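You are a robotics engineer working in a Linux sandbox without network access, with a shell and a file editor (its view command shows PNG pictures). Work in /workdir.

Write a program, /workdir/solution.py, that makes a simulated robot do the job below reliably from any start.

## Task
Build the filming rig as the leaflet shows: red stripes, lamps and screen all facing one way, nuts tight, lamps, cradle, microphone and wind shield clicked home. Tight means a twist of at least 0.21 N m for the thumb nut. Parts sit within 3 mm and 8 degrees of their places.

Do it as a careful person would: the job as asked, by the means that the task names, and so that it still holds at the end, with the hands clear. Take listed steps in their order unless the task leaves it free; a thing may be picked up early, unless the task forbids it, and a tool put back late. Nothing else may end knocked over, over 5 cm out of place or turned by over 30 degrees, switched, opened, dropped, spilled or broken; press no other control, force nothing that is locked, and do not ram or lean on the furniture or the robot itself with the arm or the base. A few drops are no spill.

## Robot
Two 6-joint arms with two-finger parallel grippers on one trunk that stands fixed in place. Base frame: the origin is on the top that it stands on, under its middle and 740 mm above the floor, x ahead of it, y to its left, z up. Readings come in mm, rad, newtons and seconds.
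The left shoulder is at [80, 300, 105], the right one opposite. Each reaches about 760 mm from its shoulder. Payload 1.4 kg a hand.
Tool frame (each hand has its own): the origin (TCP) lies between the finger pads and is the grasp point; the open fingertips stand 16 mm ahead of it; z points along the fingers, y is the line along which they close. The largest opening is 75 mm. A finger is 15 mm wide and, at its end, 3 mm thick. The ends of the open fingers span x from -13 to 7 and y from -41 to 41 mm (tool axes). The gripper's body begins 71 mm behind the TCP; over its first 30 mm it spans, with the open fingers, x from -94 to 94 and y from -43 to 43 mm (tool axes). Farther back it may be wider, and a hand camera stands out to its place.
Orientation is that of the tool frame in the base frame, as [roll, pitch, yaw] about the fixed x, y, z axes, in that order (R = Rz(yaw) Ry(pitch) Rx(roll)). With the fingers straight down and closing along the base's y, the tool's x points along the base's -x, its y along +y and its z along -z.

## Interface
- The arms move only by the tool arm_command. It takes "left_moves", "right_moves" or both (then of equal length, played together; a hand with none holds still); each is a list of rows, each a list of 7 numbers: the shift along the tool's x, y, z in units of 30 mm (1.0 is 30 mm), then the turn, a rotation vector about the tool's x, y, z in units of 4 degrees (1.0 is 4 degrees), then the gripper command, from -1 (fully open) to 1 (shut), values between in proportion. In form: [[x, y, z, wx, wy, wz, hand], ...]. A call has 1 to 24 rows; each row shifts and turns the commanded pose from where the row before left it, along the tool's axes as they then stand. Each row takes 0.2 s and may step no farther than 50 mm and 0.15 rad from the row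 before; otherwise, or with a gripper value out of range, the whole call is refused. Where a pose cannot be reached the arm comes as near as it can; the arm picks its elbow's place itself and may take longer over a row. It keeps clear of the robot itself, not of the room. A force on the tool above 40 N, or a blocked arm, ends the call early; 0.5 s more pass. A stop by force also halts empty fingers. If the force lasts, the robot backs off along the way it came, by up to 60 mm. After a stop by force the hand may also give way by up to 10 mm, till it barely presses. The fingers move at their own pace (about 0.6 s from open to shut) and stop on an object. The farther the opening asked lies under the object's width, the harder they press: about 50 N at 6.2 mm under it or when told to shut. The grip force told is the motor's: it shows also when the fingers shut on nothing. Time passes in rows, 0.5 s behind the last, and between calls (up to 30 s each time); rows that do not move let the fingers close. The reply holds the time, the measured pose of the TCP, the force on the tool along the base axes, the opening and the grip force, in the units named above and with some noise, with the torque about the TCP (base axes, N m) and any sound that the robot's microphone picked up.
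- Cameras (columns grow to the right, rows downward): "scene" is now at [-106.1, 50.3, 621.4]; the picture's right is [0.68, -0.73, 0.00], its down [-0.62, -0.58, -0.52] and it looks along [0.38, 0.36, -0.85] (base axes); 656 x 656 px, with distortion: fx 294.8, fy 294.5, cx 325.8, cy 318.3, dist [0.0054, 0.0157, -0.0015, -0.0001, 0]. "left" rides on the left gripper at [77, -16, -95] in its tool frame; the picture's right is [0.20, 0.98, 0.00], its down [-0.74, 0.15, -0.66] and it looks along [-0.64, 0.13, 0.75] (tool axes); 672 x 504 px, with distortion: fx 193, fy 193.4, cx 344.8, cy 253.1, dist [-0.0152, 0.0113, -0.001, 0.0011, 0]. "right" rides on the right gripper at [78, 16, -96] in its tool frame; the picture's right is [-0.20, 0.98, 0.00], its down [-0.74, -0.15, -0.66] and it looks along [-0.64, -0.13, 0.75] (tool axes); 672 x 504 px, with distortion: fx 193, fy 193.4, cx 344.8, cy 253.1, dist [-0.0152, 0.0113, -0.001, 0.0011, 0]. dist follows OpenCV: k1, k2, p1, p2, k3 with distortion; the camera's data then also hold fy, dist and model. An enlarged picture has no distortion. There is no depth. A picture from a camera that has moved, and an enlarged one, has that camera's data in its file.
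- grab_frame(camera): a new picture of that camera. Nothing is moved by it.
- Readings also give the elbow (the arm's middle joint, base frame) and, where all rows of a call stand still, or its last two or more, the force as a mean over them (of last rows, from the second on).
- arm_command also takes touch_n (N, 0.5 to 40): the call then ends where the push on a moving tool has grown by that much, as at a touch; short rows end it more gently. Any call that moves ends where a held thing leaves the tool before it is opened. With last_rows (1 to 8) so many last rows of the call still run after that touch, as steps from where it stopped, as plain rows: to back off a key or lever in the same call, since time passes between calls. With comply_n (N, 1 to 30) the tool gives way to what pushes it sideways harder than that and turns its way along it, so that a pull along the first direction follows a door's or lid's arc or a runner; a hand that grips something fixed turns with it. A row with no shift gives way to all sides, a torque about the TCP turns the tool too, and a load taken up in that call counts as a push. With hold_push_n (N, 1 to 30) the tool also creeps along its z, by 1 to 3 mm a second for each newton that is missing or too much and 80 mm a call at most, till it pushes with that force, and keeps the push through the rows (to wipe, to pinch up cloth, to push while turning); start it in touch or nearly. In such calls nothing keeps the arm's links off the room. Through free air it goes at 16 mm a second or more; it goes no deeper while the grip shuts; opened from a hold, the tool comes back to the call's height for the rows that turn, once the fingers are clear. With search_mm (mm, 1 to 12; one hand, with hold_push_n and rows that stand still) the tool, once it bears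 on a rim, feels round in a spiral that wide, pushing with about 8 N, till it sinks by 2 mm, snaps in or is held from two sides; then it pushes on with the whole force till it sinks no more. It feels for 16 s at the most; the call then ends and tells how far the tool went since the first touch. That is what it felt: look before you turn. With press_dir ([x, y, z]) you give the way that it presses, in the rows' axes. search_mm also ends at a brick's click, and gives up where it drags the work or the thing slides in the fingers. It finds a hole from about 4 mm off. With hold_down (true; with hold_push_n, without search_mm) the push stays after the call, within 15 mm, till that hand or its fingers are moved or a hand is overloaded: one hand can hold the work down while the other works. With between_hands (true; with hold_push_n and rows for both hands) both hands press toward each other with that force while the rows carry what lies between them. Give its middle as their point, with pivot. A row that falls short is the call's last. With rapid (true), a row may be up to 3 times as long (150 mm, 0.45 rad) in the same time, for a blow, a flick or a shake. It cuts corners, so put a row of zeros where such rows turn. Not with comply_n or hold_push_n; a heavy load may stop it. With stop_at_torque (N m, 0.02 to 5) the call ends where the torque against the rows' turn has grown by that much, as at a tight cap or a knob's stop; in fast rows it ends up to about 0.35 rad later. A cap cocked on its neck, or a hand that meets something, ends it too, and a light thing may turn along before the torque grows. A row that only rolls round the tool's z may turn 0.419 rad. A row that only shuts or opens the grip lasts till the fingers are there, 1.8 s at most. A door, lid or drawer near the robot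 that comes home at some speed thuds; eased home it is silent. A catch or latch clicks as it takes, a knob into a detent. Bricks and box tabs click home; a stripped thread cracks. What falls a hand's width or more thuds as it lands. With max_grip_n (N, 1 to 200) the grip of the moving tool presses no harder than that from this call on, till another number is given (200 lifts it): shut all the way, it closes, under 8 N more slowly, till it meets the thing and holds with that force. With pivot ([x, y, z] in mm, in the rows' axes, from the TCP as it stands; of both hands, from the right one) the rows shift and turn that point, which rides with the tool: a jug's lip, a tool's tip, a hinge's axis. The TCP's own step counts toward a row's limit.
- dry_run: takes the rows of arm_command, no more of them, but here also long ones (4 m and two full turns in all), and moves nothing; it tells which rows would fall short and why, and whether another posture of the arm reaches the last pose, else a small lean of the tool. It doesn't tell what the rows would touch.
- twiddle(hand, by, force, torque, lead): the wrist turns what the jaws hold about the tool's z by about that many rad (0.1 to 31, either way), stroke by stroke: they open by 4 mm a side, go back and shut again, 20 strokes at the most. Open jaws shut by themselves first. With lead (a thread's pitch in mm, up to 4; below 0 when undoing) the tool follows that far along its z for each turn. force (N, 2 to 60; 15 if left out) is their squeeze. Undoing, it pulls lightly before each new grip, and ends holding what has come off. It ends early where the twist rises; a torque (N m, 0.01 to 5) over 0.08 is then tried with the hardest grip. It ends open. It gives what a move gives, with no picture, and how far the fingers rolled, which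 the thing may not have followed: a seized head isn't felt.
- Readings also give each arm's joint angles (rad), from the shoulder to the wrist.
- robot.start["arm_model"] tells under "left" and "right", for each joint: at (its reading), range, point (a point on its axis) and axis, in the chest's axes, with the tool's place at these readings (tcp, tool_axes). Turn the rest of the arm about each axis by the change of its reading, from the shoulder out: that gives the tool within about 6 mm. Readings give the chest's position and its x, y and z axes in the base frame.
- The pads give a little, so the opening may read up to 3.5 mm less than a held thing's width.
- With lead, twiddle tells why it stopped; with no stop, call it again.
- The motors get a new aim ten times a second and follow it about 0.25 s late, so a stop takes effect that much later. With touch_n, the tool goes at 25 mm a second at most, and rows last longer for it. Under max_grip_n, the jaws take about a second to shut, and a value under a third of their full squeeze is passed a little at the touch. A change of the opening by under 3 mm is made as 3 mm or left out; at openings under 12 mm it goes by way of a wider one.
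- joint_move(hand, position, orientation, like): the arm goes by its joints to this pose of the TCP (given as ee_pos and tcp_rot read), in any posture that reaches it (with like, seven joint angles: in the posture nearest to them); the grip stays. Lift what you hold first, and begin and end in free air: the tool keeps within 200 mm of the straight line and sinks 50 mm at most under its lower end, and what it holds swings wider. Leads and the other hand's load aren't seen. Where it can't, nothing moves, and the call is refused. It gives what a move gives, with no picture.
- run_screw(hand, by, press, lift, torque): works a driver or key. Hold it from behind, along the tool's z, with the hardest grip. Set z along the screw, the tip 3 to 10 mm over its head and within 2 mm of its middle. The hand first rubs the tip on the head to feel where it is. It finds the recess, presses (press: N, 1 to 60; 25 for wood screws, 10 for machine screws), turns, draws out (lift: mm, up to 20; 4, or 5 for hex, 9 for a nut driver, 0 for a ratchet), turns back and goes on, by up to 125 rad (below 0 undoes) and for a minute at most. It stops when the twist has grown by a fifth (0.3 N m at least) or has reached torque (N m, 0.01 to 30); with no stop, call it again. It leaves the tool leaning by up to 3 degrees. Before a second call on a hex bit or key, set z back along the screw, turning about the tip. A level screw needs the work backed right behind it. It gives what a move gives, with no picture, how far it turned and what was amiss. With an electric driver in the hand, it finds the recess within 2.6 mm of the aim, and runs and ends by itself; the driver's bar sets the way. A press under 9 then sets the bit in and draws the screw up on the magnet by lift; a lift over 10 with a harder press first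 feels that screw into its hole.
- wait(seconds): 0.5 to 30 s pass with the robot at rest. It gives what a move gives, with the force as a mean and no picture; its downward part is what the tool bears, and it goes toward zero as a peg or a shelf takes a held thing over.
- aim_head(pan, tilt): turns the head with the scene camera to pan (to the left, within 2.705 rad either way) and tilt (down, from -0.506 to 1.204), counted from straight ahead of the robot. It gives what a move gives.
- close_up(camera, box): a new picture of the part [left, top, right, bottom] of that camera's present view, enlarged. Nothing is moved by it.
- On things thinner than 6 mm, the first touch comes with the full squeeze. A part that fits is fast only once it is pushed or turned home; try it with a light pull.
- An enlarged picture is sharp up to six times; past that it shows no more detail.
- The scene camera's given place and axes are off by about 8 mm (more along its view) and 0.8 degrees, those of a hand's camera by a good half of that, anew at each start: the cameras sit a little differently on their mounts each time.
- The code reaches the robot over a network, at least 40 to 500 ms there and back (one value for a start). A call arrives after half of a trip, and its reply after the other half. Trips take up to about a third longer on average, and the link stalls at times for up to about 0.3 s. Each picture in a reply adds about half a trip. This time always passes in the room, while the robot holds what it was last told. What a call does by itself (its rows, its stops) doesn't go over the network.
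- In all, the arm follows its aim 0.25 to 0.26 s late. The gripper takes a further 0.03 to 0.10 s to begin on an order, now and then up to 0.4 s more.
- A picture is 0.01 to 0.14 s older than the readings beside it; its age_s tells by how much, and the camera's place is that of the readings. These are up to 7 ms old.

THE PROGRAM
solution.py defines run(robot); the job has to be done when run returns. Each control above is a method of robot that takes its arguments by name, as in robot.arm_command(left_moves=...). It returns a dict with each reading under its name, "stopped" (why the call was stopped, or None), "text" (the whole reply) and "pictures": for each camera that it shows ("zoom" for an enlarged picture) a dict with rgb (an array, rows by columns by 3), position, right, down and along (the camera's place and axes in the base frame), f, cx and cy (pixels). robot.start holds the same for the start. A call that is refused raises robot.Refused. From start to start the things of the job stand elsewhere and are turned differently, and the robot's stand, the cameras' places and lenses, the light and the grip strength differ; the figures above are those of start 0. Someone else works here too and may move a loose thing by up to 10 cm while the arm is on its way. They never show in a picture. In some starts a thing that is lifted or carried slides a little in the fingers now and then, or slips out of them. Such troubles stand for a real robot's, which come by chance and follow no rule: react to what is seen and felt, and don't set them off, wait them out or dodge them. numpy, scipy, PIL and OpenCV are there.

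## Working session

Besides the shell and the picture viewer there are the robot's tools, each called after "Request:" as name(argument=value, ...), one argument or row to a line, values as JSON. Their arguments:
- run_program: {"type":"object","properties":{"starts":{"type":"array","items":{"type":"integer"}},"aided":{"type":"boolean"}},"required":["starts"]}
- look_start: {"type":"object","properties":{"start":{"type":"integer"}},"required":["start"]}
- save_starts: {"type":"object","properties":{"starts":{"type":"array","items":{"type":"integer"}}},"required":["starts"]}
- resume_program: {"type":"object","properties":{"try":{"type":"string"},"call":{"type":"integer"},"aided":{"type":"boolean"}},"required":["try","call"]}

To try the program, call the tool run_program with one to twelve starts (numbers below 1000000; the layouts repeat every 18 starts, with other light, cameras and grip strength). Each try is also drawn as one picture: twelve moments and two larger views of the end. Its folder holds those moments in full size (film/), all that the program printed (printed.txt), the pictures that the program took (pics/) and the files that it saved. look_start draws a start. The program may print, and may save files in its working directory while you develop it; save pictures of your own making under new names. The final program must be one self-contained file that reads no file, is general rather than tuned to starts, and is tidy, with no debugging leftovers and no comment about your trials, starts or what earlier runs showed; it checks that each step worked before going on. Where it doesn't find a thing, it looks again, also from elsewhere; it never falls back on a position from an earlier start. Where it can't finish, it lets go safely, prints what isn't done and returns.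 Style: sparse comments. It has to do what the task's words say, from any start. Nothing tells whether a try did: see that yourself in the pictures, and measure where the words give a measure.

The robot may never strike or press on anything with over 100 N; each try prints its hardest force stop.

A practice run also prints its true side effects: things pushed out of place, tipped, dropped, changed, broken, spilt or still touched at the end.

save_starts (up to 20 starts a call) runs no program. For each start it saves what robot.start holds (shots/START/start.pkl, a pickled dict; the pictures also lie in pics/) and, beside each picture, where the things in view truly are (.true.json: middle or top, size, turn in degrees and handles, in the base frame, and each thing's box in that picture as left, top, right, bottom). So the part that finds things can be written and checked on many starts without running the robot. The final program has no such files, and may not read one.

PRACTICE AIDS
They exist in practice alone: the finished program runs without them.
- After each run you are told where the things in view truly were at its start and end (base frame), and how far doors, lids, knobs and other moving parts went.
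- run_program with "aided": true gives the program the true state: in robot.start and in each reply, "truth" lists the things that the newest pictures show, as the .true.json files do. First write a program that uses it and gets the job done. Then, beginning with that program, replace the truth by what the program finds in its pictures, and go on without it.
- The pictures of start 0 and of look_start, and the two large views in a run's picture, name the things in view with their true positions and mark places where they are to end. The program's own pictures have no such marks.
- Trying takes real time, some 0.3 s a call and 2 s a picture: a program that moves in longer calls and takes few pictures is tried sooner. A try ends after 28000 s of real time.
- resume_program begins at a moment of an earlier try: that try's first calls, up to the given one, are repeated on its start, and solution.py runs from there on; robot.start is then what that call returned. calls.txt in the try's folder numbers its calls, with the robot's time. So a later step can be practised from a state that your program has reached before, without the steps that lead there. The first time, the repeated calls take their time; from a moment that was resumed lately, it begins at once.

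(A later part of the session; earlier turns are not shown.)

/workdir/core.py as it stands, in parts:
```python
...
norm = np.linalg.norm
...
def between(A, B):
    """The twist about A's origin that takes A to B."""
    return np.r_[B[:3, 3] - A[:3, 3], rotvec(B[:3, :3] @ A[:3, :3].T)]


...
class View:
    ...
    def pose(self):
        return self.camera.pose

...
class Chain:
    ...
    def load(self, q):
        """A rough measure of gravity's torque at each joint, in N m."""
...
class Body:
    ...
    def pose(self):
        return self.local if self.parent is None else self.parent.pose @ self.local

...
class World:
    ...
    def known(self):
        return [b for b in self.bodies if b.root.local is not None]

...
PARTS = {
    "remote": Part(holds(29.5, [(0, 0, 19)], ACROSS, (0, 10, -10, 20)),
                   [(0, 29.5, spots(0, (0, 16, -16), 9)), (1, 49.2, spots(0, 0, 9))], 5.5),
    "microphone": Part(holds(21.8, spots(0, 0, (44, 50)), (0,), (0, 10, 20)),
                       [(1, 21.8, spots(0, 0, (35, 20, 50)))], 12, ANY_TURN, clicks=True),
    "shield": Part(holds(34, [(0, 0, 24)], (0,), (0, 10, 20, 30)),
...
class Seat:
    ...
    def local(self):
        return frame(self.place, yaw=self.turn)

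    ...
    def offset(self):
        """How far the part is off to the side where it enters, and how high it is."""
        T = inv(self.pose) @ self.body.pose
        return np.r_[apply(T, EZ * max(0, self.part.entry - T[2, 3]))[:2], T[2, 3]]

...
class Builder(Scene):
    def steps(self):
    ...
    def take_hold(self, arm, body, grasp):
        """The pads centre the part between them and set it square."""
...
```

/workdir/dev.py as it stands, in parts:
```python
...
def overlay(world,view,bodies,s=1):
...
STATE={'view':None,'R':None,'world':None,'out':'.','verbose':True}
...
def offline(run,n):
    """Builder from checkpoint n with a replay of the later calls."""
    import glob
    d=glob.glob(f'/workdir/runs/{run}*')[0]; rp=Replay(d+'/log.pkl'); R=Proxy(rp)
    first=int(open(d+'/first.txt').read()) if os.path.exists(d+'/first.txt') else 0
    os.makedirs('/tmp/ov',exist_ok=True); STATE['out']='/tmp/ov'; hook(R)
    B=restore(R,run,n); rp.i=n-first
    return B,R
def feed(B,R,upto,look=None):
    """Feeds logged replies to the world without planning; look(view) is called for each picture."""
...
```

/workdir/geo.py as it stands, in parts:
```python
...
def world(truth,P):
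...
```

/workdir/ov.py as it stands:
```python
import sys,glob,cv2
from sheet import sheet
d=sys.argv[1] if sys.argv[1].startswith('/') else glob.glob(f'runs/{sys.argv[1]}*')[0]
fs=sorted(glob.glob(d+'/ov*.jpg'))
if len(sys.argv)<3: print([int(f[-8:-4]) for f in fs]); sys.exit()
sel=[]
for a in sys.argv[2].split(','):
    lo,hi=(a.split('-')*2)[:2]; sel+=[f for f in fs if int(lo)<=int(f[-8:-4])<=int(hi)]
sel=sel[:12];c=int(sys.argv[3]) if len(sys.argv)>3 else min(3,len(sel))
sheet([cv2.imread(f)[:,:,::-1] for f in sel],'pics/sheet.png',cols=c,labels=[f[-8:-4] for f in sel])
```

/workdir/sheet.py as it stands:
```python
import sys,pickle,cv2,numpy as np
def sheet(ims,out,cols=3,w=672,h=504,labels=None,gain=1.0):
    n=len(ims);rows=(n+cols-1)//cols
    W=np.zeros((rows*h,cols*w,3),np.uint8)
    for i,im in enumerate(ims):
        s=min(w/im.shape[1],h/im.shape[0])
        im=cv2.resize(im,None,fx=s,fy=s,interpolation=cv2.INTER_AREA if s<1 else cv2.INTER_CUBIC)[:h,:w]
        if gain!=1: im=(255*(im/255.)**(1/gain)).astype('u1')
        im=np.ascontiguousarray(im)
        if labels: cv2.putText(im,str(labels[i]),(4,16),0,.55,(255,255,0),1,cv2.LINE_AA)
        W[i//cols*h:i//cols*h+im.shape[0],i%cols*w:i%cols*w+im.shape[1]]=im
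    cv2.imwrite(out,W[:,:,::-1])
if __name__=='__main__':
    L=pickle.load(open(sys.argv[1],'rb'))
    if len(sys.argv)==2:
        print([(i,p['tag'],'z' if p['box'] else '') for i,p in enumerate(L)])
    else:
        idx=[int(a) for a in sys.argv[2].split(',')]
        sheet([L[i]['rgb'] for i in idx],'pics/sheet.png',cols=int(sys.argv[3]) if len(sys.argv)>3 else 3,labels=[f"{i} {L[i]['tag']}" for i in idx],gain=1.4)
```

```bash
cd /workdir; awk '/7 nut done/{f=1} /8 cradle done/{f=0} f' runs/025_start13/dev.txt | awk '/seize\/grip/{f=1} f' | grep -v "agreement" | cut -c1-170 | head -120
```

```text
  [539] t1005 pick/seize/grip at [192. 653.  41.] F [1. 1. 0.] gap 19.2 49.5
  [540] t1007 rise/move/follow at [192. 652.  67.] F [-0. -1. -1.] gap 19.2 50.2
   [541] fit cradle+0 0.71 moved [-0.1 -1.3  0. ] 1.3deg 0.2s
  [543] t1014 set_in/approach/travel at [193. 346. 159.] F [-0. -1. -1.] gap 19.2 50.1 OFF [ 0.7  0.6 31.8] [ 0.5 -0.4  0.2]
   [544] fit base+8 0.75 moved [-0.8 -0.8 -0.4] 0.3deg 0.4s
   [544] fit cradle+0 0.72 moved [0.1 0.  0. ] 0.1deg 0.2s
  [545] t1017 line_up/move/follow at [192. 345. 147.] F [-0.  0.  0.] gap 19.2 50.3 OFF [-0.9 -0.6 19.7] [-0.   0.3 -0.1]
   [546] fit base+8 0.79 moved [0.4 0.4 0. ] 0.1deg 0.4s
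   [546] fit cradle+0 0.75 moved [0.1 0.2 0.2] 0.2deg 0.1s
  [547] t1019 line_up/move/follow at [193. 346. 144.] F [0. 0. 0.] gap 19.2 50.0 OFF [-0.4  0.5 16.8] [ 0.2  0.2 -0. ]
   [548] fit base+8 0.78 moved [-0.1  0.6 -0. ] 0.1deg 0.4s
   [548] fit cradle+0 0.77 moved [0.  0.1 0.1] 0.1deg 0.1s
  [549] t1021 line_up/move/follow at [194. 346. 141.] F [-0.  1. -0.] gap 19.2 49.8 OFF [ 0.6  0.3 13.8] [-0.1 -0.1 -0.2]
  [550] t1023 lower/move/follow at [192. 346. 139.] F [-1.  1. 12.] gap 19.2 50.3 OFF [-0.3  0.  12.2] [ 0.5 -0.8 -0.2]
  [551] t1029 set_in/lower/follow at [193. 346. 139.] F [-2.  1.  6.] gap 19.2 50.0 OFF [-0.2 -0.1 12.4] [ 0.2 -0.5 -0. ]
  [552] t1030 lower/move/follow at [193. 346. 139.] F [ 1.  2. 10.] gap 19.2 50.0 OFF [-0.2 -0.1 12.2] [ 0.2 -0.6  0. ]
  [553] t1031 line_up/move/follow at [193. 345. 144.] F [-0. -0. -2.] gap 19.2 50.5 OFF [-0.4 -1.1 17.6] [-0.  -0.2  0. ]
   [554] fit base+8 0.78 moved [-0.  -0.9 -0. ] 0.2deg 0.4s
   [554] fit cradle+0 0.77 moved [0.  0.1 0. ] 0.1deg 0.1s
  [555] t1033 line_up/move/follow at [193. 346. 144.] F [ 0. -0.  0.] gap 19.2 50.0 OFF [-0.1  0.7 17.1] [ 0.2 -0.2  0.3]
   [556] fit base+8 0.79 moved [-0.   0.6 -0.1] 0.1deg 0.4s
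   [556] fit cradle+0 0.77 moved [0. 0. 0.] 0.0deg 0.1s
  [557] t1036 line_up/move/follow at [193. 346. 142.] F [ 0. -0.  1.] gap 19.2 49.9 OFF [-0.4 -0.3 15.2] [-0.1  0.1 -0.1]
  [558] t1037 lower/move/follow at [192. 345. 139.] F [-1.  1. 10.] gap 19.2 50.3 OFF [-0.8 -0.6 12.5] [ 0.2 -0.3 -0.2]
  [559] t1043 set_in/lower/follow at [192. 346. 139.] F [-0. -0.  4.] gap 19.2 50.2 OFF [-0.8 -0.3 12.6] [-0.1 -0.3 -0.2]
  [560] t1044 lower/move/follow at [192. 345. 139.] F [ 1.  2. 11.] gap 19.2 50.7 OFF [-0.7 -0.5 12.4] [-0.1 -0.3 -0.2]
  [561] t1045 line_up/move/follow at [194. 346. 144.] F [-0.  1. -2.] gap 19.2 49.9 OFF [ 0.7 -0.  17.5] [-0.2 -0.1 -0.2]
   [562] fit base+8 0.79 moved [-0.1 -0.3  0. ] 0.2deg 0.4s
   [562] fit cradle+0 0.77 moved [ 0. -0. -0.] 0.0deg 0.1s
  [563] t1048 line_up/move/follow at [194. 346. 144.] F [-0.  0.  0.] gap 19.2 50.5 OFF [ 0.8  0.  17. ] [-0.2 -0.1 -0.1]
   [564] fit base+8 0.77 moved [ 0.2  0.  -0. ] 0.0deg 0.4s
   [564] fit cradle+0 0.77 moved [ 0.  0. -0.] 0.0deg 0.1s
  [565] t1050 line_up/move/follow at [194. 346. 141.] F [-0.  0.  0.] gap 19.2 50.2 OFF [ 0.3 -0.4 14.1] [ 0.   0.4 -0.1]
  [566] t1052 lower/move/follow at [192. 345. 139.] F [ 0.  1. 11.] gap 19.2 50.3 OFF [-0.7 -0.7 11.9] [ 0.4 -0.5 -0.1]
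  [567] t1057 set_in/lower/follow at [192. 345. 139.] F [ 0. -2.  4.] gap 19.2 49.3 OFF [-1.  -0.2 12.1] [ 0.7 -0.7  0.2]
  [568] t1058 lower/move/follow at [192. 345. 139.] F [-0.  0.  9.] gap 19.2 50.0 OFF [-0.8 -0.6 11.9] [ 0.5 -0.8  0. ]
  [569] t1060 line_up/move/follow at [192. 346. 145.] F [-1. -1. -3.] gap 19.2 50.0 OFF [-1.3 -0.1 17.8] [ 0.1 -0.1  0.2]
   [570] fit base+8 0.79 moved [-0.7  0.4 -0.4] 0.1deg 0.4s
   [570] fit cradle+0 0.76 moved [ 0. -0.  0.] 0.0deg 0.1s
  [571] t1062 line_up/move/follow at [193. 346. 145.] F [0. 0. 1.] gap 19.2 49.4 OFF [-0.1 -0.3 17.7] [ 0.1 -0.4  0.3]
   [572] fit base+8 0.78 moved [ 0.2  0.3 -0. ] 0.1deg 0.4s
   [572] fit cradle+0 0.76 moved [ 0.  0. -0.] 0.0deg 0.1s
  [573] t1064 line_up/move/follow at [194. 346. 141.] F [ 0. -0. -0.] gap 19.2 49.6 OFF [ 0.3  0.1 14. ] [ 0.2  0.2 -0.1]
  [574] t1066 lower/move/follow at [192. 346. 139.] F [ 0.  0. 11.] gap 19.2 50.3 OFF [-0.4  0.2 12.4] [ 0.5 -0.5 -0.2]
  [575] t1072 set_in/lower/follow at [193. 346. 140.] F [1. 1. 6.] gap 19.2 49.5 OFF [-0.4  0.2 12.6] [ 0.2 -0.2 -0.1]
  [576] t1073 lower/move/follow at [192. 346. 139.] F [ 1.  1. 10.] gap 19.2 49.6 OFF [-0.5  0.4 12.4] [ 0.1 -0.3 -0. ]
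Trouble with the cradle: it does not go in.
  [577] t1074 rise/move/follow at [193. 347. 152.] F [ 0. -1. -2.] gap 19.2 49.7 OFF [-0.2  1.5 24.6] [-0.  -0.2  0. ]
  [579] t1077 set_in/approach/travel at [193. 346. 154.] F [-0. -0. -2.] gap 19.2 49.6 OFF [ 0.6  0.4 27.1] [-0.1 -0.2 -0.2]
   [580] fit base+8 0.76 moved [ 0.3 -1.5 -0.3] 0.3deg 0.9s
   [580] fit cradle+0 0.70 moved [ 0.  -0.1 -0.3] 0.1deg 0.6s
  [581] t1080 line_up/move/follow at [192. 345. 147.] F [-1. -0. -3.] gap 19.2 49.4 OFF [-1.4 -0.6 19.8] [ 0.1  0.5 -0. ]
   [582] fit base+8 0.78 moved [-0.1  0.7  0.3] 0.2deg 0.3s
   [582] fit cradle+0 0.76 moved [-0.   0.1  0.1] 0.1deg 0.1s
  [583] t1082 line_up/move/follow at [193. 346. 144.] F [ 0. -1. -0.] gap 19.2 50.0 OFF [ 0.1 -0.1 16.7] [ 0.2  0.2 -0.1]
   [584] fit base+8 0.79 moved [-0.1  0.1 -0.1] 0.0deg 0.4s
   [584] fit cradle+0 0.75 moved [0.  0.1 0.1] 0.1deg 0.1s
  [585] t1084 line_up/move/follow at [193. 346. 142.] F [3. 1. 2.] gap 19.2 49.8 OFF [-0.4  0.3 14.6] [-0.1  0.1  0. ]
  [586] t1086 lower/move/follow at [193. 346. 139.] F [-1.  2. 10.] gap 19.2 50.6 OFF [ 0.1 -0.1 11.9] [ 0.4 -0.7 -0.2]
  [587] t1091 set_in/lower/follow at [193. 346. 139.] F [-0.  1.  5.] gap 19.2 49.9 OFF [-0.3  0.4 12.1] [-0.  -0.5 -0.1]
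  [588] t1092 lower/move/follow at [193. 346. 139.] F [-1.  2.  8.] gap 19.2 49.6 OFF [-0.  -0.  11.8] [ 0.1 -0.5 -0.2]
  [589] t1094 line_up/move/follow at [194. 347. 145.] F [-1.  0. -1.] gap 19.2 49.7 OFF [ 0.8  1.4 17.7] [-0.  -0.4 -0.1]
   [590] fit base+8 0.76 moved [-0.2 -0.1 -0.1] 0.1deg 0.4s
   [590] fit cradle+0 0.76 moved [-0. -0. -0.] 0.0deg 0.1s
  [591] t1096 line_up/move/follow at [194. 347. 144.] F [ 1.  1. -1.] gap 19.2 50.3 OFF [ 0.8  0.7 16.8] [-0.1 -0.3 -0.1]
   [592] fit base+8 0.78 moved [0.3 0.2 0.1] 0.1deg 0.4s
   [592] fit cradle+0 0.75 moved [-0. -0. -0.] 0.0deg 0.1s
  [593] t1098 line_up/move/follow at [192. 344. 142.] F [ 1.  0. -0.] gap 19.2 49.7 OFF [-1.  -1.5 14.6] [ 0.1  0.3 -0.2]
  [594] t1099 line_up/move/follow at [193. 345. 141.] F [ 0. -0.  0.] gap 19.2 49.9 OFF [-0.4 -0.7 14. ] [0.1 0.1 0.1]
  [595] t1100 line_up/move/follow at [193. 346. 140.] F [ 0.  0. -1.] gap 19.2 50.1 OFF [-0.2 -0.3 13. ] [-0.   0.3  0.1]
  [596] t1102 lower/move/follow at [193. 346. 139.] F [0. 0. 9.] gap 19.2 50.1 OFF [ 0.4  0.7 12.2] [ 0.2 -0.8  0.2]
  [597] t1108 set_in/lower/follow at [192. 346. 139.] F [0. 1. 5.] gap 19.2 49.5 OFF [-0.4  0.1 12.2] [ 0.1 -0.7 -0.1]
  [598] t1109 lower/move/follow at [193. 346. 139.] F [-0.  2.  7.] gap 19.2 50.3 OFF [-0.2 -0.1 12. ] [ 0.1 -0.7 -0.1]
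  [599] t1110 line_up/move/follow at [193. 346. 146.] F [-0. -0. -2.] gap 19.2 49.6 OFF [ 0.2  0.1 18.8] [-0.2 -0.3  0. ]
   [600] fit base+8 0.77 moved [-0.3 -0.6 -0.2] 0.1deg 0.3s
   [600] fit cradle+0 0.74 moved [-0.  0.  0.] 0.0deg 0.2s
  [601] t1112 line_up/move/follow at [193. 347. 145.] F [ 1.  1. -0.] gap 19.2 50.4 OFF [ 0.7  0.8 17.8] [ 0.  -0.4  0.1]
   [602] fit base+8 0.79 moved [ 0.4  0.2 -0. ] 0.1deg 0.3s
   [602] fit cradle+0 0.76 moved [-0. -0. -0.] 0.0deg 0.1s
  [603] t1114 line_up/move/follow at [192. 346. 142.] F [-1.  2. -1.] gap 19.2 49.7 OFF [-0.9 -0.3 14.7] [-0.1  0.3 -0.1]
  [604] t1115 line_up/move/follow at [193. 346. 142.] F [-0. -0.  0.] gap 19.2 50.3 OFF [-0.6  0.  14.6] [ 0.   0.3 -0.1]
  [605] t1117 lower/move/follow at [193. 346. 139.] F [-1.  2. 12.] gap 19.2 50.4 OFF [-0.2  0.2 12.1] [ 0.8 -0.8 -0.1]
  [606] t1123 set_in/lower/follow at [193. 346. 139.] F [-1.  0.  5.] gap 19.2 50.3 OFF [-0.2  0.6 12.2] [ 0.8 -0.6 -0. ]
  [607] t1124 lower/move/follow at [193. 346. 139.] F [-1.  0.  8.] gap 19.2 49.8 OFF [-0.2  0.6 12.1] [ 0.6 -0.7  0.1]
  [608] t1125 line_up/move/follow at [193. 346. 143.] F [-1.  1. -1.] gap 19.2 49.9 OFF [ 0.3  0.4 16.1] [ 0.1  0.  -0. ]
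   [609] fit base+8 0.79 moved [-0.4 -0.1 -0.1] 0.1deg 0.4s
   [609] fit cradle+0 0.74 moved [-0.   0.1  0. ] 0.0deg 0.2s
  [610] t1128 line_up/move/follow at [194. 346. 143.] F [-0.  1. -0.] gap 19.2 49.7 OFF [ 0.7  0.7 16.1] [ 0.2 -0.  -0. ]
   [611] fit base+8 0.79 moved [-0. -0. -0.] 0.0deg 0.4s
   [611] fit cradle+0 0.74 moved [-0.  0.  0.] 0.0deg 0.2s
  [612] t1130 line_up/move/follow at [193. 346. 142.] F [ 1. -1.  1.] gap 19.2 50.1 OFF [-0.1  0.5 15.1] [0.1 0.  0.1]
  [613] t1131 lower/move/follow at [192. 345. 139.] F [ 1.  2. 10.] gap 19.2 49.9 OFF [-1.2 -0.7 12.4] [ 0.2 -0.6 -0.1]
  [614] t1137 set_in/lower/follow at [192. 346. 140.] F [0. 1. 4.] gap 19.2 50.2 OFF [-1.2 -0.2 12.5] [ 0.2 -0.3  0.1]
  [615] t1138 lower/move/follow at [192. 345. 139.] F [0. 1. 8.] gap 19.2 50.0 OFF [-1.1 -0.3 12.4] [ 0.3 -0.5  0. ]
Trouble with the cradle: it does not go in.
  [616] t1140 rise/move/follow at [192. 344. 152.] F [-0.  1. -0.] gap 19.2 50.1 OFF [-0.8 -1.2 25. ] [ 0.3 -0.4  0.1]
  [618] t1142 set_in/approach/travel at [193. 346. 155.] F [-1. -1. -1.] gap 19.2 49.9 OFF [ 0.4  0.4 28. ] [-0.1 -0.3  0.1]
   [619] fit base+8 0.75 moved [ 0.2  0.5 -0.2] 0.0deg 0.4s
   [619] fit cradle+0 0.67 moved [ 0.  -0.1 -0.2] 0.1deg 0.2s
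  [620] t1144 line_up/move/follow at [193. 345. 148.] F [ 0.  0. -0.] gap 19.2 49.9 OFF [ 0.  -0.9 21.1] [-0.3  0.  -0.1]
   [621] fit base+8 0.79 moved [ 0.2 -0.5  0.3] 0.2deg 0.3s
   [621] fit cradle+0 0.74 moved [ 0.  -0.4 -0.3] 0.4deg 0.2s
  [622] t1147 line_up/move/follow at [193. 346. 144.] F [ 1. -0.  1.] gap 19.2 50.5 OFF [-0.1 -0.5 16.6] [-0.3  0.1  0. ]
   [623] fit base+8 0.78 moved [-0.3  0.2  0. ] 0.1deg 0.3s
   [623] fit cradle+0 0.75 moved [ 0.  -0.1 -0.1] 0.1deg 0.2s
  [624] t1149 line_up/move/follow at [194. 346. 142.] F [-0.  0.  0.] gap 19.2 50.5 OFF [ 0.4  0.3 14.3] [ 0.   0.1 -0.2]
  [625] t1151 lower/move/follow at [193. 346. 139.] F [ 0.  1. 11.] gap 19.2 50.2 OFF [-0.1  0.1 11.4] [ 0.5 -0.8 -0.2]
  [626] t1156 set_in/lower/follow at [193. 346. 139.] F [-2.  2.  6.] gap 19.2 50.4 OFF [-0.2  0.  11.6] [ 0.6 -0.7  0.2]
  [627] t1158 lower/move/follow at [193. 346. 139.] F [-0.  1.  8.] gap 19.2 49.9 OFF [-0.2  0.  11.6] [ 0.6 -0.7  0.2]
  [628] t1159 line_up/move/follow at [193. 346. 145.] F [-0.  1. -1.] gap 19.2 50.5 OFF [-0.2 -0.3 17.1] [ 0.3 -0.3  0.2]
   [629] fit base+8 0.78 moved [-0.1 -0.5 -0. ] 0.1deg 0.3s
   [629] fit cradle+0 0.75 moved [-0.  -0.  -0.1] 0.0deg 0.1s
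  [630] t1161 line_up/move/follow at [193. 346. 144.] F [-0.  0. -1.] gap 19.2 50.3 OFF [-0.1 -0.3 16.2] [0.1 0.2 0. ]
   [631] fit base+8 0.78 moved [-0.1  0.1 -0.1] 0.1deg 0.4s
   [631] fit cradle+0 0.74 moved [-0. -0. -0.] 0.0deg 0.2s
  [632] t1163 line_up/move/follow at [193. 346. 144.] F [ 0.  0. -0.] gap 19.2 49.6 OFF [ 0.1 -0.2 15.8] [ 0.1 -0.   0.2]
  [633] t1165 lower/move/follow at [193. 346. 139.] F [0. 0. 8.] gap 19.2 49.8 OFF [-0.5 -0.2 11.4] [ 0.3 -0.4 -0.2]
  [634] t1170 set_in/lower/follow at [192. 346. 139.] F [-0.  0.  5.] gap 19.2 49.9 OFF [-0.8  0.2 11.5] [ 0.1 -0.5 -0.2]
  [635] t1172 lower/move/follow at [192. 346. 139.] F [ 0.  1. 10.] gap 19.2 50.2 OFF [-0.5 -0.2 11.3] [ 0.1 -0.5 -0.4]
  [636] t1173 line_up/move/follow at [193. 347. 144.] F [-2. -0. -2.] gap 19.2 50.0 OFF [ 0.1  0.5 16.6] [-0.1 -0.2 -0.2]
```

```bash
cd /workdir; awk '/7 nut done/{f=1} /8 cradle done/{f=0} f' runs/025_start13/dev.txt | grep -v "agreement" | cut -c1-170 | tail -22; python3 - <<'E'
import pickle
s,log=pickle.load(open('/workdir/runs/025_start13/log.pkl','rb'))
for n in range(544,660):
    k,kw,r=log[n-1]
    if r.get('truth'):
        print(n,k,[(t['name'][-6:],t['centre'],t['yaw']) for t in r['truth'] if t['name'] in('phone cradle','cross bar')])
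print(log[547][2]['truth'][0])
E
python3 ov.py 025_start13 546-548 2
```

```text
  [634] t1170 set_in/lower/follow at [192. 346. 139.] F [-0.  0.  5.] gap 19.2 49.9 OFF [-0.8  0.2 11.5] [ 0.1 -0.5 -0.2]
  [635] t1172 lower/move/follow at [192. 346. 139.] F [ 0.  1. 10.] gap 19.2 50.2 OFF [-0.5 -0.2 11.3] [ 0.1 -0.5 -0.4]
  [636] t1173 line_up/move/follow at [193. 347. 144.] F [-2. -0. -2.] gap 19.2 50.0 OFF [ 0.1  0.5 16.6] [-0.1 -0.2 -0.2]
   [637] fit base+8 0.78 moved [-0.1  1.1 -0.3] 0.2deg 0.3s
   [637] fit cradle+0 0.74 moved [ 0.   0.2 -0.1] 0.2deg 0.2s
  [638] t1175 line_up/move/follow at [193. 346. 144.] F [-0.  0. -0.] gap 19.2 49.5 OFF [-0.5  0.1 16. ] [ 0.   0.1 -0.4]
   [639] fit base+8 0.78 moved [-1.4 -0.3 -0.7] 0.2deg 0.4s
   [639] fit cradle+0 0.75 moved [-0.  -0.1  0.1] 0.2deg 0.1s
  [640] t1177 line_up/move/follow at [194. 347. 144.] F [ 2. -0. -1.] gap 19.2 49.7 OFF [ 0.5  0.7 15.7] [-0.2 -0.2  0.1]
  [641] t1178 line_up/move/follow at [192. 346. 142.] F [0. 0. 0.] gap 19.2 50.2 OFF [-1.1  0.1 13.9] [ 0.1  0.4 -0.1]
  [642] t1179 line_up/move/follow at [193. 345. 142.] F [ 1. -0.  0.] gap 19.2 49.8 OFF [-0.5 -0.6 14.2] [0.1 0.2 0.3]
  [643] t1180 line_up/move/follow at [194. 345. 141.] F [-0.  1.  0.] gap 19.2 49.6 OFF [ 0.4 -0.7 13.6] [0.2 0.1 0.1]
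  [644] t1182 lower/move/follow at [194. 347. 139.] F [ 0.  0. 10.] gap 19.2 49.5 OFF [ 1.   0.8 11.4] [ 0.3 -1.1  0.2]
  [645] t1188 set_in/lower/follow at [194. 346. 135.] F [ 0. -1. -1.] gap 19.2 50.1 OFF [ 1.3 -0.4  7.2] [-0.5 -0.6  0.2]
  [646] t1189 lower/move/follow at [195. 346. 133.] F [ 1. -0. -0.] gap 19.2 50.2 OFF [ 1.5 -0.7  4.7] [-0.5 -0.6  0.2]
  [647] t1190 set_in/move/follow at [194. 346. 129.] F [ 1.  0. 11.] gap 19.2 50.3 OFF [ 1.1 -0.   0.9] [-0.5 -0.4  0.2]
   [648] SOUND heard snap
  [648] t1191 set_in/move/follow at [195. 347. 126.] F [ 4.  0. 17.] gap 19.2 50.0 OFF [ 1.2  0.6 -1.6] [-0.2 -0.3  0.4] heard: snap
  [649] t1192 set_in/move/follow at [195. 346. 127.] F [1. 1. 1.] gap 19.2 50.0 OFF [ 1.9 -0.7 -0.5] [-0.5 -0.5  0.3]
  [650] t1193 set_in/let_go/grip at [195. 346. 127.] F [-1. -0. -1.] gap 29.2 0.0
  [651] t1196 rise/move/follow at [194. 347. 193.] F [ 0. -1.  0.] gap 29.2 0.0
   [652] fit base+9 0.74 moved [-1.1 -1.4 -0.3] 0.2deg 0.3s
544 grab_frame [('ss bar', [200.0, 349.0, 99.0], 90.0), ('cradle', [197.0, 350.0, 163.0], 90.0)]
545 arm_command [('ss bar', [200.0, 349.0, 99.0], 90.0), ('cradle', [196.0, 349.0, 150.0], 90.0)]
546 close_up [('ss bar', [200.0, 349.0, 99.0], 90.0), ('cradle', [196.0, 349.0, 150.0], 90.0)]
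547 arm_command [('ss bar', [200.0, 349.0, 99.0], 90.0), ('cradle', [197.0, 350.0, 148.0], 90.0)]
548 close_up [('ss bar', [200.0, 349.0, 99.0], 90.0), ('cradle', [197.0, 350.0, 148.0], 90.0)]
549 arm_command [('ss bar', [200.0, 349.0, 99.0], 90.0), ('cradle', [197.0, 350.0, 144.0], 90.0)]
550 arm_command [('ss bar', [200.0, 349.0, 99.0], 90.0), ('cradle', [196.0, 349.0, 143.0], 90.0)]
551 arm_command [('ss bar', [200.0, 349.0, 99.0], 90.0), ('cradle', [196.0, 350.0, 143.0], 90.0)]
552 arm_command [('ss bar', [200.0, 349.0, 99.0], 90.0), ('cradle', [196.0, 350.0, 143.0], 90.0)]
553 arm_command [('ss bar', [200.0, 349.0, 99.0], 90.0), ('cradle', [196.0, 349.0, 148.0], 90.0)]
554 close_up [('ss bar', [200.0, 349.0, 99.0], 90.0), ('cradle', [196.0, 349.0, 148.0], 90.0)]
555 arm_command [('ss bar', [200.0, 349.0, 99.0], 90.0), ('cradle', [197.0, 349.0, 148.0], 90.0)]
556 close_up [('ss bar', [200.0, 349.0, 99.0], 90.0), ('cradle', [197.0, 349.0, 148.0], 90.0)]
557 arm_command [('ss bar', [200.0, 349.0, 99.0], 90.0), ('cradle', [196.0, 349.0, 146.0], 90.0)]
558 arm_command [('ss bar', [200.0, 349.0, 99.0], 90.0), ('cradle', [196.0, 349.0, 143.0], 90.0)]
559 arm_command [('ss bar', [200.0, 349.0, 99.0], 90.0), ('cradle', [196.0, 349.0, 143.0], 90.0)]
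560 arm_command [('ss bar', [200.0, 349.0, 99.0], 90.0), ('cradle', [196.0, 349.0, 143.0], 90.0)]
561 arm_command [('ss bar', [200.0, 349.0, 99.0], 90.0), ('cradle', [198.0, 350.0, 148.0], 90.0)]
562 close_up [('ss bar', [200.0, 349.0, 99.0], 90.0), ('cradle', [198.0, 350.0, 148.0], 90.0)]
563 arm_command [('ss bar', [200.0, 349.0, 99.0], 90.0), ('cradle', [197.0, 350.0, 148.0], 90.0)]
564 close_up [('ss bar', [200.0, 349.0, 99.0], 90.0), ('cradle', [197.0, 350.0, 148.0], 90.0)]
565 arm_command [('ss bar', [200.0, 349.0, 99.0], 90.0), ('cradle', [197.0, 349.0, 145.0], 90.0)]
566 arm_command [('ss bar', [200.0, 349.0, 99.0], 90.0), ('cradle', [196.0, 349.0, 143.0], 90.0)]
567 arm_command [('ss bar', [200.0, 349.0, 99.0], 90.0), ('cradle', [196.0, 349.0, 143.0], 90.0)]
568 arm_command [('ss bar', [200.0, 349.0, 99.0], 90.0), ('cradle', [196.0, 349.0, 143.0], 90.0)]
569 arm_command [('ss bar', [200.0, 349.0, 99.0], 90.0), ('cradle', [196.0, 349.0, 148.0], 90.0)]
570 close_up [('ss bar', [200.0, 349.0, 99.0], 90.0), ('cradle', [196.0, 349.0, 148.0], 90.0)]
571 arm_command [('ss bar', [200.0, 349.0, 99.0], 90.0), ('cradle', [196.0, 349.0, 148.0], 90.0)]
572 close_up [('ss bar', [200.0, 349.0, 99.0], 90.0), ('cradle', [196.0, 349.0, 148.0], 90.0)]
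573 arm_command [('ss bar', [200.0, 349.0, 99.0], 90.0), ('cradle', [197.0, 350.0, 145.0], 90.0)]
574 arm_command [('ss bar', [200.0, 349.0, 99.0], 90.0), ('cradle', [196.0, 350.0, 143.0], 90.0)]
575 arm_command [('ss bar', [200.0, 349.0, 99.0], 90.0), ('cradle', [196.0, 350.0, 143.0], 90.0)]
576 arm_command [('ss bar', [200.0, 349.0, 99.0], 90.0), ('cradle', [196.0, 350.0, 143.0], 90.0)]
577 arm_command [('ss bar', [200.0, 349.0, 99.0], 90.0), ('cradle', [196.0, 351.0, 155.0], 90.0)]
578 joint_move [('ss bar', [200.0, 349.0, 99.0], 90.0), ('cradle', [197.0, 351.0, 156.0], 90.0)]
579 arm_command [('ss bar', [200.0, 349.0, 99.0], 90.0), ('cradle', [197.0, 351.0, 158.0], 90.0)]
580 grab_frame [('ss bar', [200.0, 349.0, 99.0], 90.0), ('cradle', [197.0, 351.0, 158.0], 90.0)]
581 arm_command [('ss bar', [200.0, 349.0, 99.0], 90.0), ('cradle', [196.0, 349.0, 150.0], 90.0)]
582 close_up [('ss bar', [200.0, 349.0, 99.0], 90.0), ('cradle', [196.0, 349.0, 150.0], 90.0)]
583 arm_command [('ss bar', [200.0, 349.0, 99.0], 90.0), ('cradle', [197.0, 349.0, 147.0], 90.0)]
584 close_up [('ss bar', [200.0, 349.0, 99.0], 90.0), ('cradle', [197.0, 349.0, 147.0], 90.0)]
585 arm_command [('ss bar', [200.0, 349.0, 99.0], 90.0), ('cradle', [196.0, 349.0, 145.0], 90.0)]
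586 arm_command [('ss bar', [200.0, 349.0, 99.0], 90.0), ('cradle', [196.0, 349.0, 143.0], 90.0)]
587 arm_command [('ss bar', [200.0, 349.0, 99.0], 90.0), ('cradle', [196.0, 350.0, 143.0], 90.0)]
588 arm_command [('ss bar', [200.0, 349.0, 99.0], 90.0), ('cradle', [196.0, 350.0, 143.0], 90.0)]
589 arm_command [('ss bar', [200.0, 349.0, 99.0], 90.0), ('cradle', [198.0, 351.0, 148.0], 90.0)]
590 close_up [('ss bar', [200.0, 349.0, 99.0], 90.0), ('cradle', [198.0, 351.0, 148.0], 90.0)]
591 arm_command [('ss bar', [200.0, 349.0, 99.0], 90.0), ('cradle', [197.0, 350.0, 148.0], 90.0)]
592 close_up [('ss bar', [200.0, 349.0, 99.0], 90.0), ('cradle', [197.0, 350.0, 148.0], 90.0)]
593 arm_command [('ss bar', [200.0, 349.0, 99.0], 90.0), ('cradle', [196.0, 348.0, 145.0], 90.0)]
594 arm_command [('ss bar', [200.0, 349.0, 99.0], 90.0), ('cradle', [196.0, 349.0, 145.0], 90.0)]
595 arm_command [('ss bar', [200.0, 349.0, 99.0], 90.0), ('cradle', [197.0, 349.0, 144.0], 90.0)]
596 arm_command [('ss bar', [200.0, 349.0, 99.0], 90.0), ('cradle', [197.0, 350.0, 143.0], 90.0)]
597 arm_command [('ss bar', [200.0, 349.0, 99.0], 90.0), ('cradle', [196.0, 350.0, 143.0], 90.0)]
598 arm_command [('ss bar', [200.0, 349.0, 99.0], 90.0), ('cradle', [196.0, 350.0, 143.0], 90.0)]
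599 arm_command [('ss bar', [200.0, 349.0, 99.0], 90.0), ('cradle', [197.0, 350.0, 149.0], 90.0)]
600 close_up [('ss bar', [200.0, 349.0, 99.0], 90.0), ('cradle', [197.0, 350.0, 149.0], 90.0)]
601 arm_command [('ss bar', [200.0, 349.0, 99.0], 90.0), ('cradle', [197.0, 350.0, 149.0], 90.0)]
602 close_up [('ss bar', [200.0, 349.0, 99.0], 90.0), ('cradle', [197.0, 350.0, 149.0], 90.0)]
603 arm_command [('ss bar', [200.0, 349.0, 99.0], 90.0), ('cradle', [196.0, 349.0, 145.0], 90.0)]
604 arm_command [('ss bar', [200.0, 349.0, 99.0], 90.0), ('cradle', [196.0, 349.0, 145.0], 90.0)]
605 arm_command [('ss bar', [200.0, 349.0, 99.0], 90.0), ('cradle', [196.0, 349.0, 143.0], 90.0)]
606 arm_command [('ss bar', [200.0, 349.0, 99.0], 90.0), ('cradle', [196.0, 349.0, 143.0], 90.0)]
607 arm_command [('ss bar', [200.0, 349.0, 99.0], 90.0), ('cradle', [196.0, 349.0, 143.0], 90.0)]
608 arm_command [('ss bar', [200.0, 349.0, 99.0], 90.0), ('cradle', [197.0, 350.0, 147.0], 90.0)]
609 close_up [('ss bar', [200.0, 349.0, 99.0], 90.0), ('cradle', [197.0, 350.0, 147.0], 90.0)]
610 arm_command [('ss bar', [200.0, 349.0, 99.0], 90.0), ('cradle', [197.0, 350.0, 147.0], 90.0)]
611 close_up [('ss bar', [200.0, 349.0, 99.0], 90.0), ('cradle', [197.0, 350.0, 147.0], 90.0)]
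612 arm_command [('ss bar', [200.0, 349.0, 99.0], 90.0), ('cradle', [197.0, 349.0, 146.0], 90.0)]
613 arm_command [('ss bar', [200.0, 349.0, 99.0], 90.0), ('cradle', [195.0, 349.0, 143.0], 90.0)]
614 arm_command [('ss bar', [200.0, 349.0, 99.0], 90.0), ('cradle', [196.0, 348.0, 143.0], 90.0)]
615 arm_command [('ss bar', [200.0, 349.0, 99.0], 90.0), ('cradle', [195.0, 348.0, 143.0], 90.0)]
616 arm_command [('ss bar', [200.0, 349.0, 99.0], 90.0), ('cradle', [196.0, 348.0, 156.0], 90.0)]
617 joint_move [('ss bar', [200.0, 349.0, 99.0], 90.0), ('cradle', [196.0, 348.0, 156.0], 90.0)]
618 arm_command [('ss bar', [200.0, 349.0, 99.0], 90.0), ('cradle', [197.0, 349.0, 159.0], 90.0)]
619 grab_frame [('ss bar', [200.0, 349.0, 99.0], 90.0), ('cradle', [197.0, 349.0, 159.0], 90.0)]
620 arm_command [('ss bar', [200.0, 349.0, 99.0], 90.0), ('cradle', [197.0, 349.0, 152.0], 90.0)]
621 close_up [('ss bar', [200.0, 349.0, 99.0], 90.0), ('cradle', [197.0, 349.0, 152.0], 90.0)]
622 arm_command [('ss bar', [200.0, 349.0, 99.0], 90.0), ('cradle', [197.0, 349.0, 148.0], 90.0)]
623 close_up [('ss bar', [200.0, 349.0, 99.0], 90.0), ('cradle', [197.0, 349.0, 148.0], 90.0)]
624 arm_command [('ss bar', [200.0, 349.0, 99.0], 90.0), ('cradle', [197.0, 350.0, 146.0], 90.0)]
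625 arm_command [('ss bar', [200.0, 349.0, 99.0], 90.0), ('cradle', [196.0, 349.0, 143.0], 90.0)]
626 arm_command [('ss bar', [200.0, 349.0, 99.0], 90.0), ('cradle', [196.0, 349.0, 143.0], 90.0)]
627 arm_command [('ss bar', [200.0, 349.0, 99.0], 90.0), ('cradle', [196.0, 349.0, 143.0], 90.0)]
628 arm_command [('ss bar', [200.0, 349.0, 99.0], 90.0), ('cradle', [197.0, 350.0, 148.0], 90.0)]
629 close_up [('ss bar', [200.0, 349.0, 99.0], 90.0), ('cradle', [197.0, 350.0, 148.0], 90.0)]
630 arm_command [('ss bar', [200.0, 349.0, 99.0], 90.0), ('cradle', [197.0, 349.0, 148.0], 90.0)]
631 close_up [('ss bar', [200.0, 349.0, 99.0], 90.0), ('cradle', [197.0, 349.0, 148.0], 90.0)]
632 arm_command [('ss bar', [200.0, 349.0, 99.0], 90.0), ('cradle', [197.0, 349.0, 147.0], 90.0)]
633 arm_command [('ss bar', [200.0, 349.0, 99.0], 90.0), ('cradle', [196.0, 349.0, 143.0], 90.0)]
634 arm_command [('ss bar', [200.0, 349.0, 99.0], 90.0), ('cradle', [196.0, 349.0, 143.0], 90.0)]
635 arm_command [('ss bar', [200.0, 349.0, 99.0], 90.0), ('cradle', [196.0, 349.0, 143.0], 90.0)]
636 arm_command [('ss bar', [200.0, 349.0, 99.0], 90.0), ('cradle', [197.0, 350.0, 148.0], 90.0)]
637 close_up [('ss bar', [200.0, 349.0, 99.0], 90.0), ('cradle', [197.0, 350.0, 148.0], 90.0)]
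638 arm_command [('ss bar', [200.0, 349.0, 99.0], 90.0), ('cradle', [197.0, 350.0, 148.0], 90.0)]
639 close_up [('ss bar', [200.0, 349.0, 99.0], 90.0), ('cradle', [197.0, 350.0, 148.0], 90.0)]
640 arm_command [('ss bar', [200.0, 349.0, 99.0], 90.0), ('cradle', [197.0, 350.0, 147.0], 90.0)]
641 arm_command [('ss bar', [200.0, 349.0, 99.0], 90.0), ('cradle', [196.0, 349.0, 145.0], 90.0)]
642 arm_command [('ss bar', [200.0, 349.0, 99.0], 90.0), ('cradle', [197.0, 349.0, 146.0], 90.0)]
643 arm_command [('ss bar', [200.0, 349.0, 99.0], 90.0), ('cradle', [197.0, 349.0, 145.0], 90.0)]
644 arm_command [('ss bar', [200.0, 349.0, 99.0], 90.0), ('cradle', [198.0, 350.0, 143.0], 90.0)]
645 arm_command [('ss bar', [200.0, 349.0, 99.0], 90.0), ('cradle', [199.0, 349.0, 139.0], 90.0)]
646 arm_command [('ss bar', [200.0, 349.0, 99.0], 90.0), ('cradle', [199.0, 349.0, 136.0], 90.0)]
647 arm_command [('ss bar', [200.0, 349.0, 99.0], 90.0), ('cradle', [199.0, 349.0, 133.0], 90.0)]
648 arm_command [('ss bar', [200.0, 349.0, 99.0], 90.0), ('cradle', [199.0, 349.0, 131.0], 90.0)]
649 arm_command [('ss bar', [200.0, 349.0, 99.0], 90.0), ('cradle', [199.0, 349.0, 131.0], 90.0)]
650 arm_command [('ss bar', [200.0, 349.0, 99.0], 90.0), ('cradle', [200.0, 349.0, 131.0], 90.0)]
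651 arm_command [('ss bar', [200.0, 349.0, 99.0], 90.0), ('cradle', [200.0, 349.0, 131.0], 90.0)]
652 grab_frame [('ss bar', [200.0, 349.0, 99.0], 90.0), ('cradle', [200.0, 349.0, 131.0], 90.0)]
653 joint_move [('ss bar', [200.0, 349.0, 99.0], 90.0), ('cradle', [200.0, 349.0, 131.0], 90.0)]
654 arm_command [('ss bar', [200.0, 349.0, 99.0], 90.0), ('cradle', [200.0, 349.0, 131.0], 90.0)]
655 grab_frame [('ss bar', [200.0, 349.0, 99.0], 90.0), ('cradle', [200.0, 349.0, 131.0], 90.0)]
656 arm_command [('ss bar', [200.0, 349.0, 99.0], 90.0), ('cradle', [200.0, 349.0, 131.0], 90.0)]
657 close_up [('ss bar', [200.0, 349.0, 99.0], 90.0), ('cradle', [200.0, 349.0, 131.0], 90.0)]
658 arm_command [('ss bar', [200.0, 349.0, 99.0], 90.0), ('cradle', [200.0, 349.0, 131.0], 90.0)]
659 close_up [('ss bar', [200.0, 349.0, 99.0], 90.0), ('cradle', [200.0, 349.0, 131.0], 90.0)]
{'name': 'rig base', 'centre': [240.0, 350.0, 61.0], 'size': [260.0, 140.0, 122.0], 'yaw': 90.0, 'tilt': 0, 'foot_top_z': [0.0, 122.0]}
```

View /workdir/pics/sheet.png

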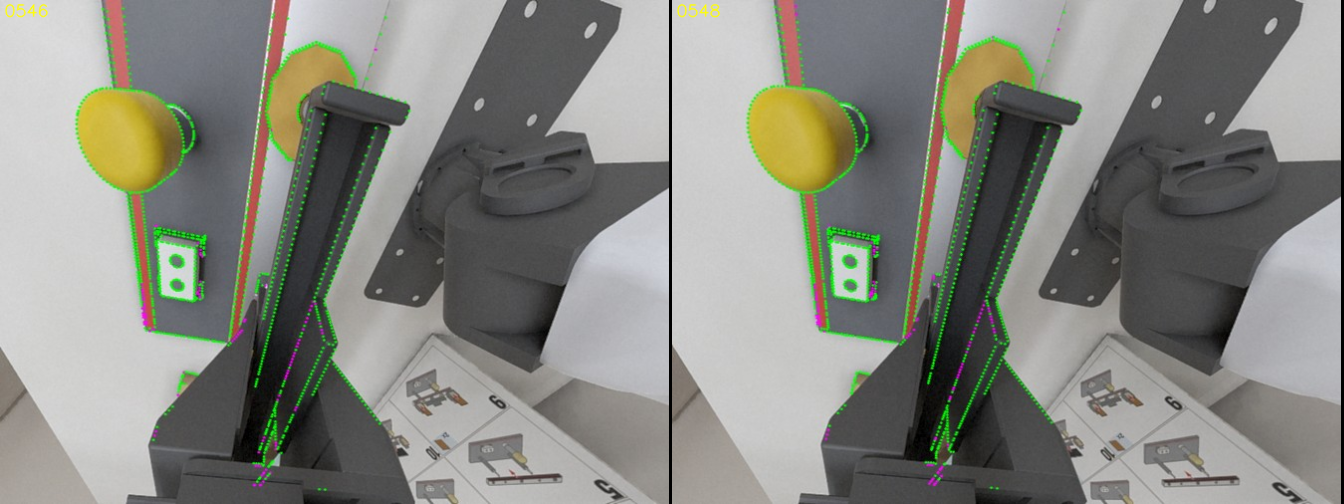

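```bash
cd /workdir; cat > /tmp/c.py <<'E'
import sys;sys.path.insert(0,'/workdir')
from dev import *
import glob
cks=sorted(int(f[-8:-4]) for f in glob.glob('runs/025_start13/ck*.pkl')); n=max(c for c in cks if c<539); print(cks,n)
B,R=offline('025_start13',n)
seat=list(B.steps())[8]; STATE['seat']=seat
feed(B,R,539); a=B.left
g=min(PARTS['cradle'].grasps,key=lambda g:norm(between(B.cradle.pose@g.pose,a.pose)*[1,1,1,100,100,100])); print(between(B.cradle.pose@g.pose,a.pose)*[1,1,1,57,57,57])
B.take_hold(a,B.cradle,g); print(B.cradle.local.round(3))
feed(B,R,548); print(B.cradle.local.round(3), seat.offset(), B.bar.local[:3,3], a.camera.local[:3,3],[f.local[:3,3] for f in a.fingers])
im=overlay(B.world,B.view,[b for b in B.world.known() if b.kind not in('camera','tool')],s=2)
cv2.imwrite('pics/a.png',im[:,200:1000,::-1])
E
python3 /tmp/c.py | tail -22
```

```text
[20, 69, 98, 138, 177, 231, 262, 392, 529, 652, 685, 713, 745, 774, 804, 832, 869] 529
   [532] fit phone tray+2 0.83 moved [ 0.6  0.6 -0.1] 0.1deg 0.3s
   [534] fit phone tray+2 0.85 moved [0.8 0.2 0.1] 0.1deg 0.2s
   [536] fit phone tray+2 0.81 moved [ 0.4 -0.3  0.1] 0.1deg 0.2s
[ 0.13 -0.56 -0.97 -0.09  0.02 -0.01]
[[-0.   -1.    0.   -0.58]
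 [-1.    0.    0.    0.  ]
 [-0.   -0.   -1.   33.03]
 [ 0.    0.    0.    1.  ]]
   [541] fit cradle+0 0.71 moved [-0.1 -1.3  0. ] 1.3deg 0.2s
   [544] fit base+8 0.75 moved [-0.8 -0.8 -0.4] 0.3deg 0.4s
   [544] fit cradle+0 0.72 moved [0.1 0.  0. ] 0.1deg 0.2s
   [546] fit base+8 0.79 moved [0.4 0.4 0. ] 0.1deg 0.4s
   [546] fit cradle+0 0.75 moved [0.1 0.2 0.2] 0.2deg 0.1s
   [548] fit base+8 0.78 moved [-0.1  0.6 -0. ] 0.1deg 0.4s
   [548] fit cradle+0 0.77 moved [0.  0.1 0.1] 0.1deg 0.1s
[[-0.01 -1.   -0.01  0.56]
 [-1.    0.01  0.01 -0.27]
 [-0.01  0.01 -1.   32.63]
 [ 0.    0.    0.    1.  ]] [-1.79  0.35 16.97] [-40.42  -0.85  92.28] [ 71.   -18.64 -96.4 ] [array([ 0. , -9.6,  0. ]), array([0. , 9.6, 0. ])]
```

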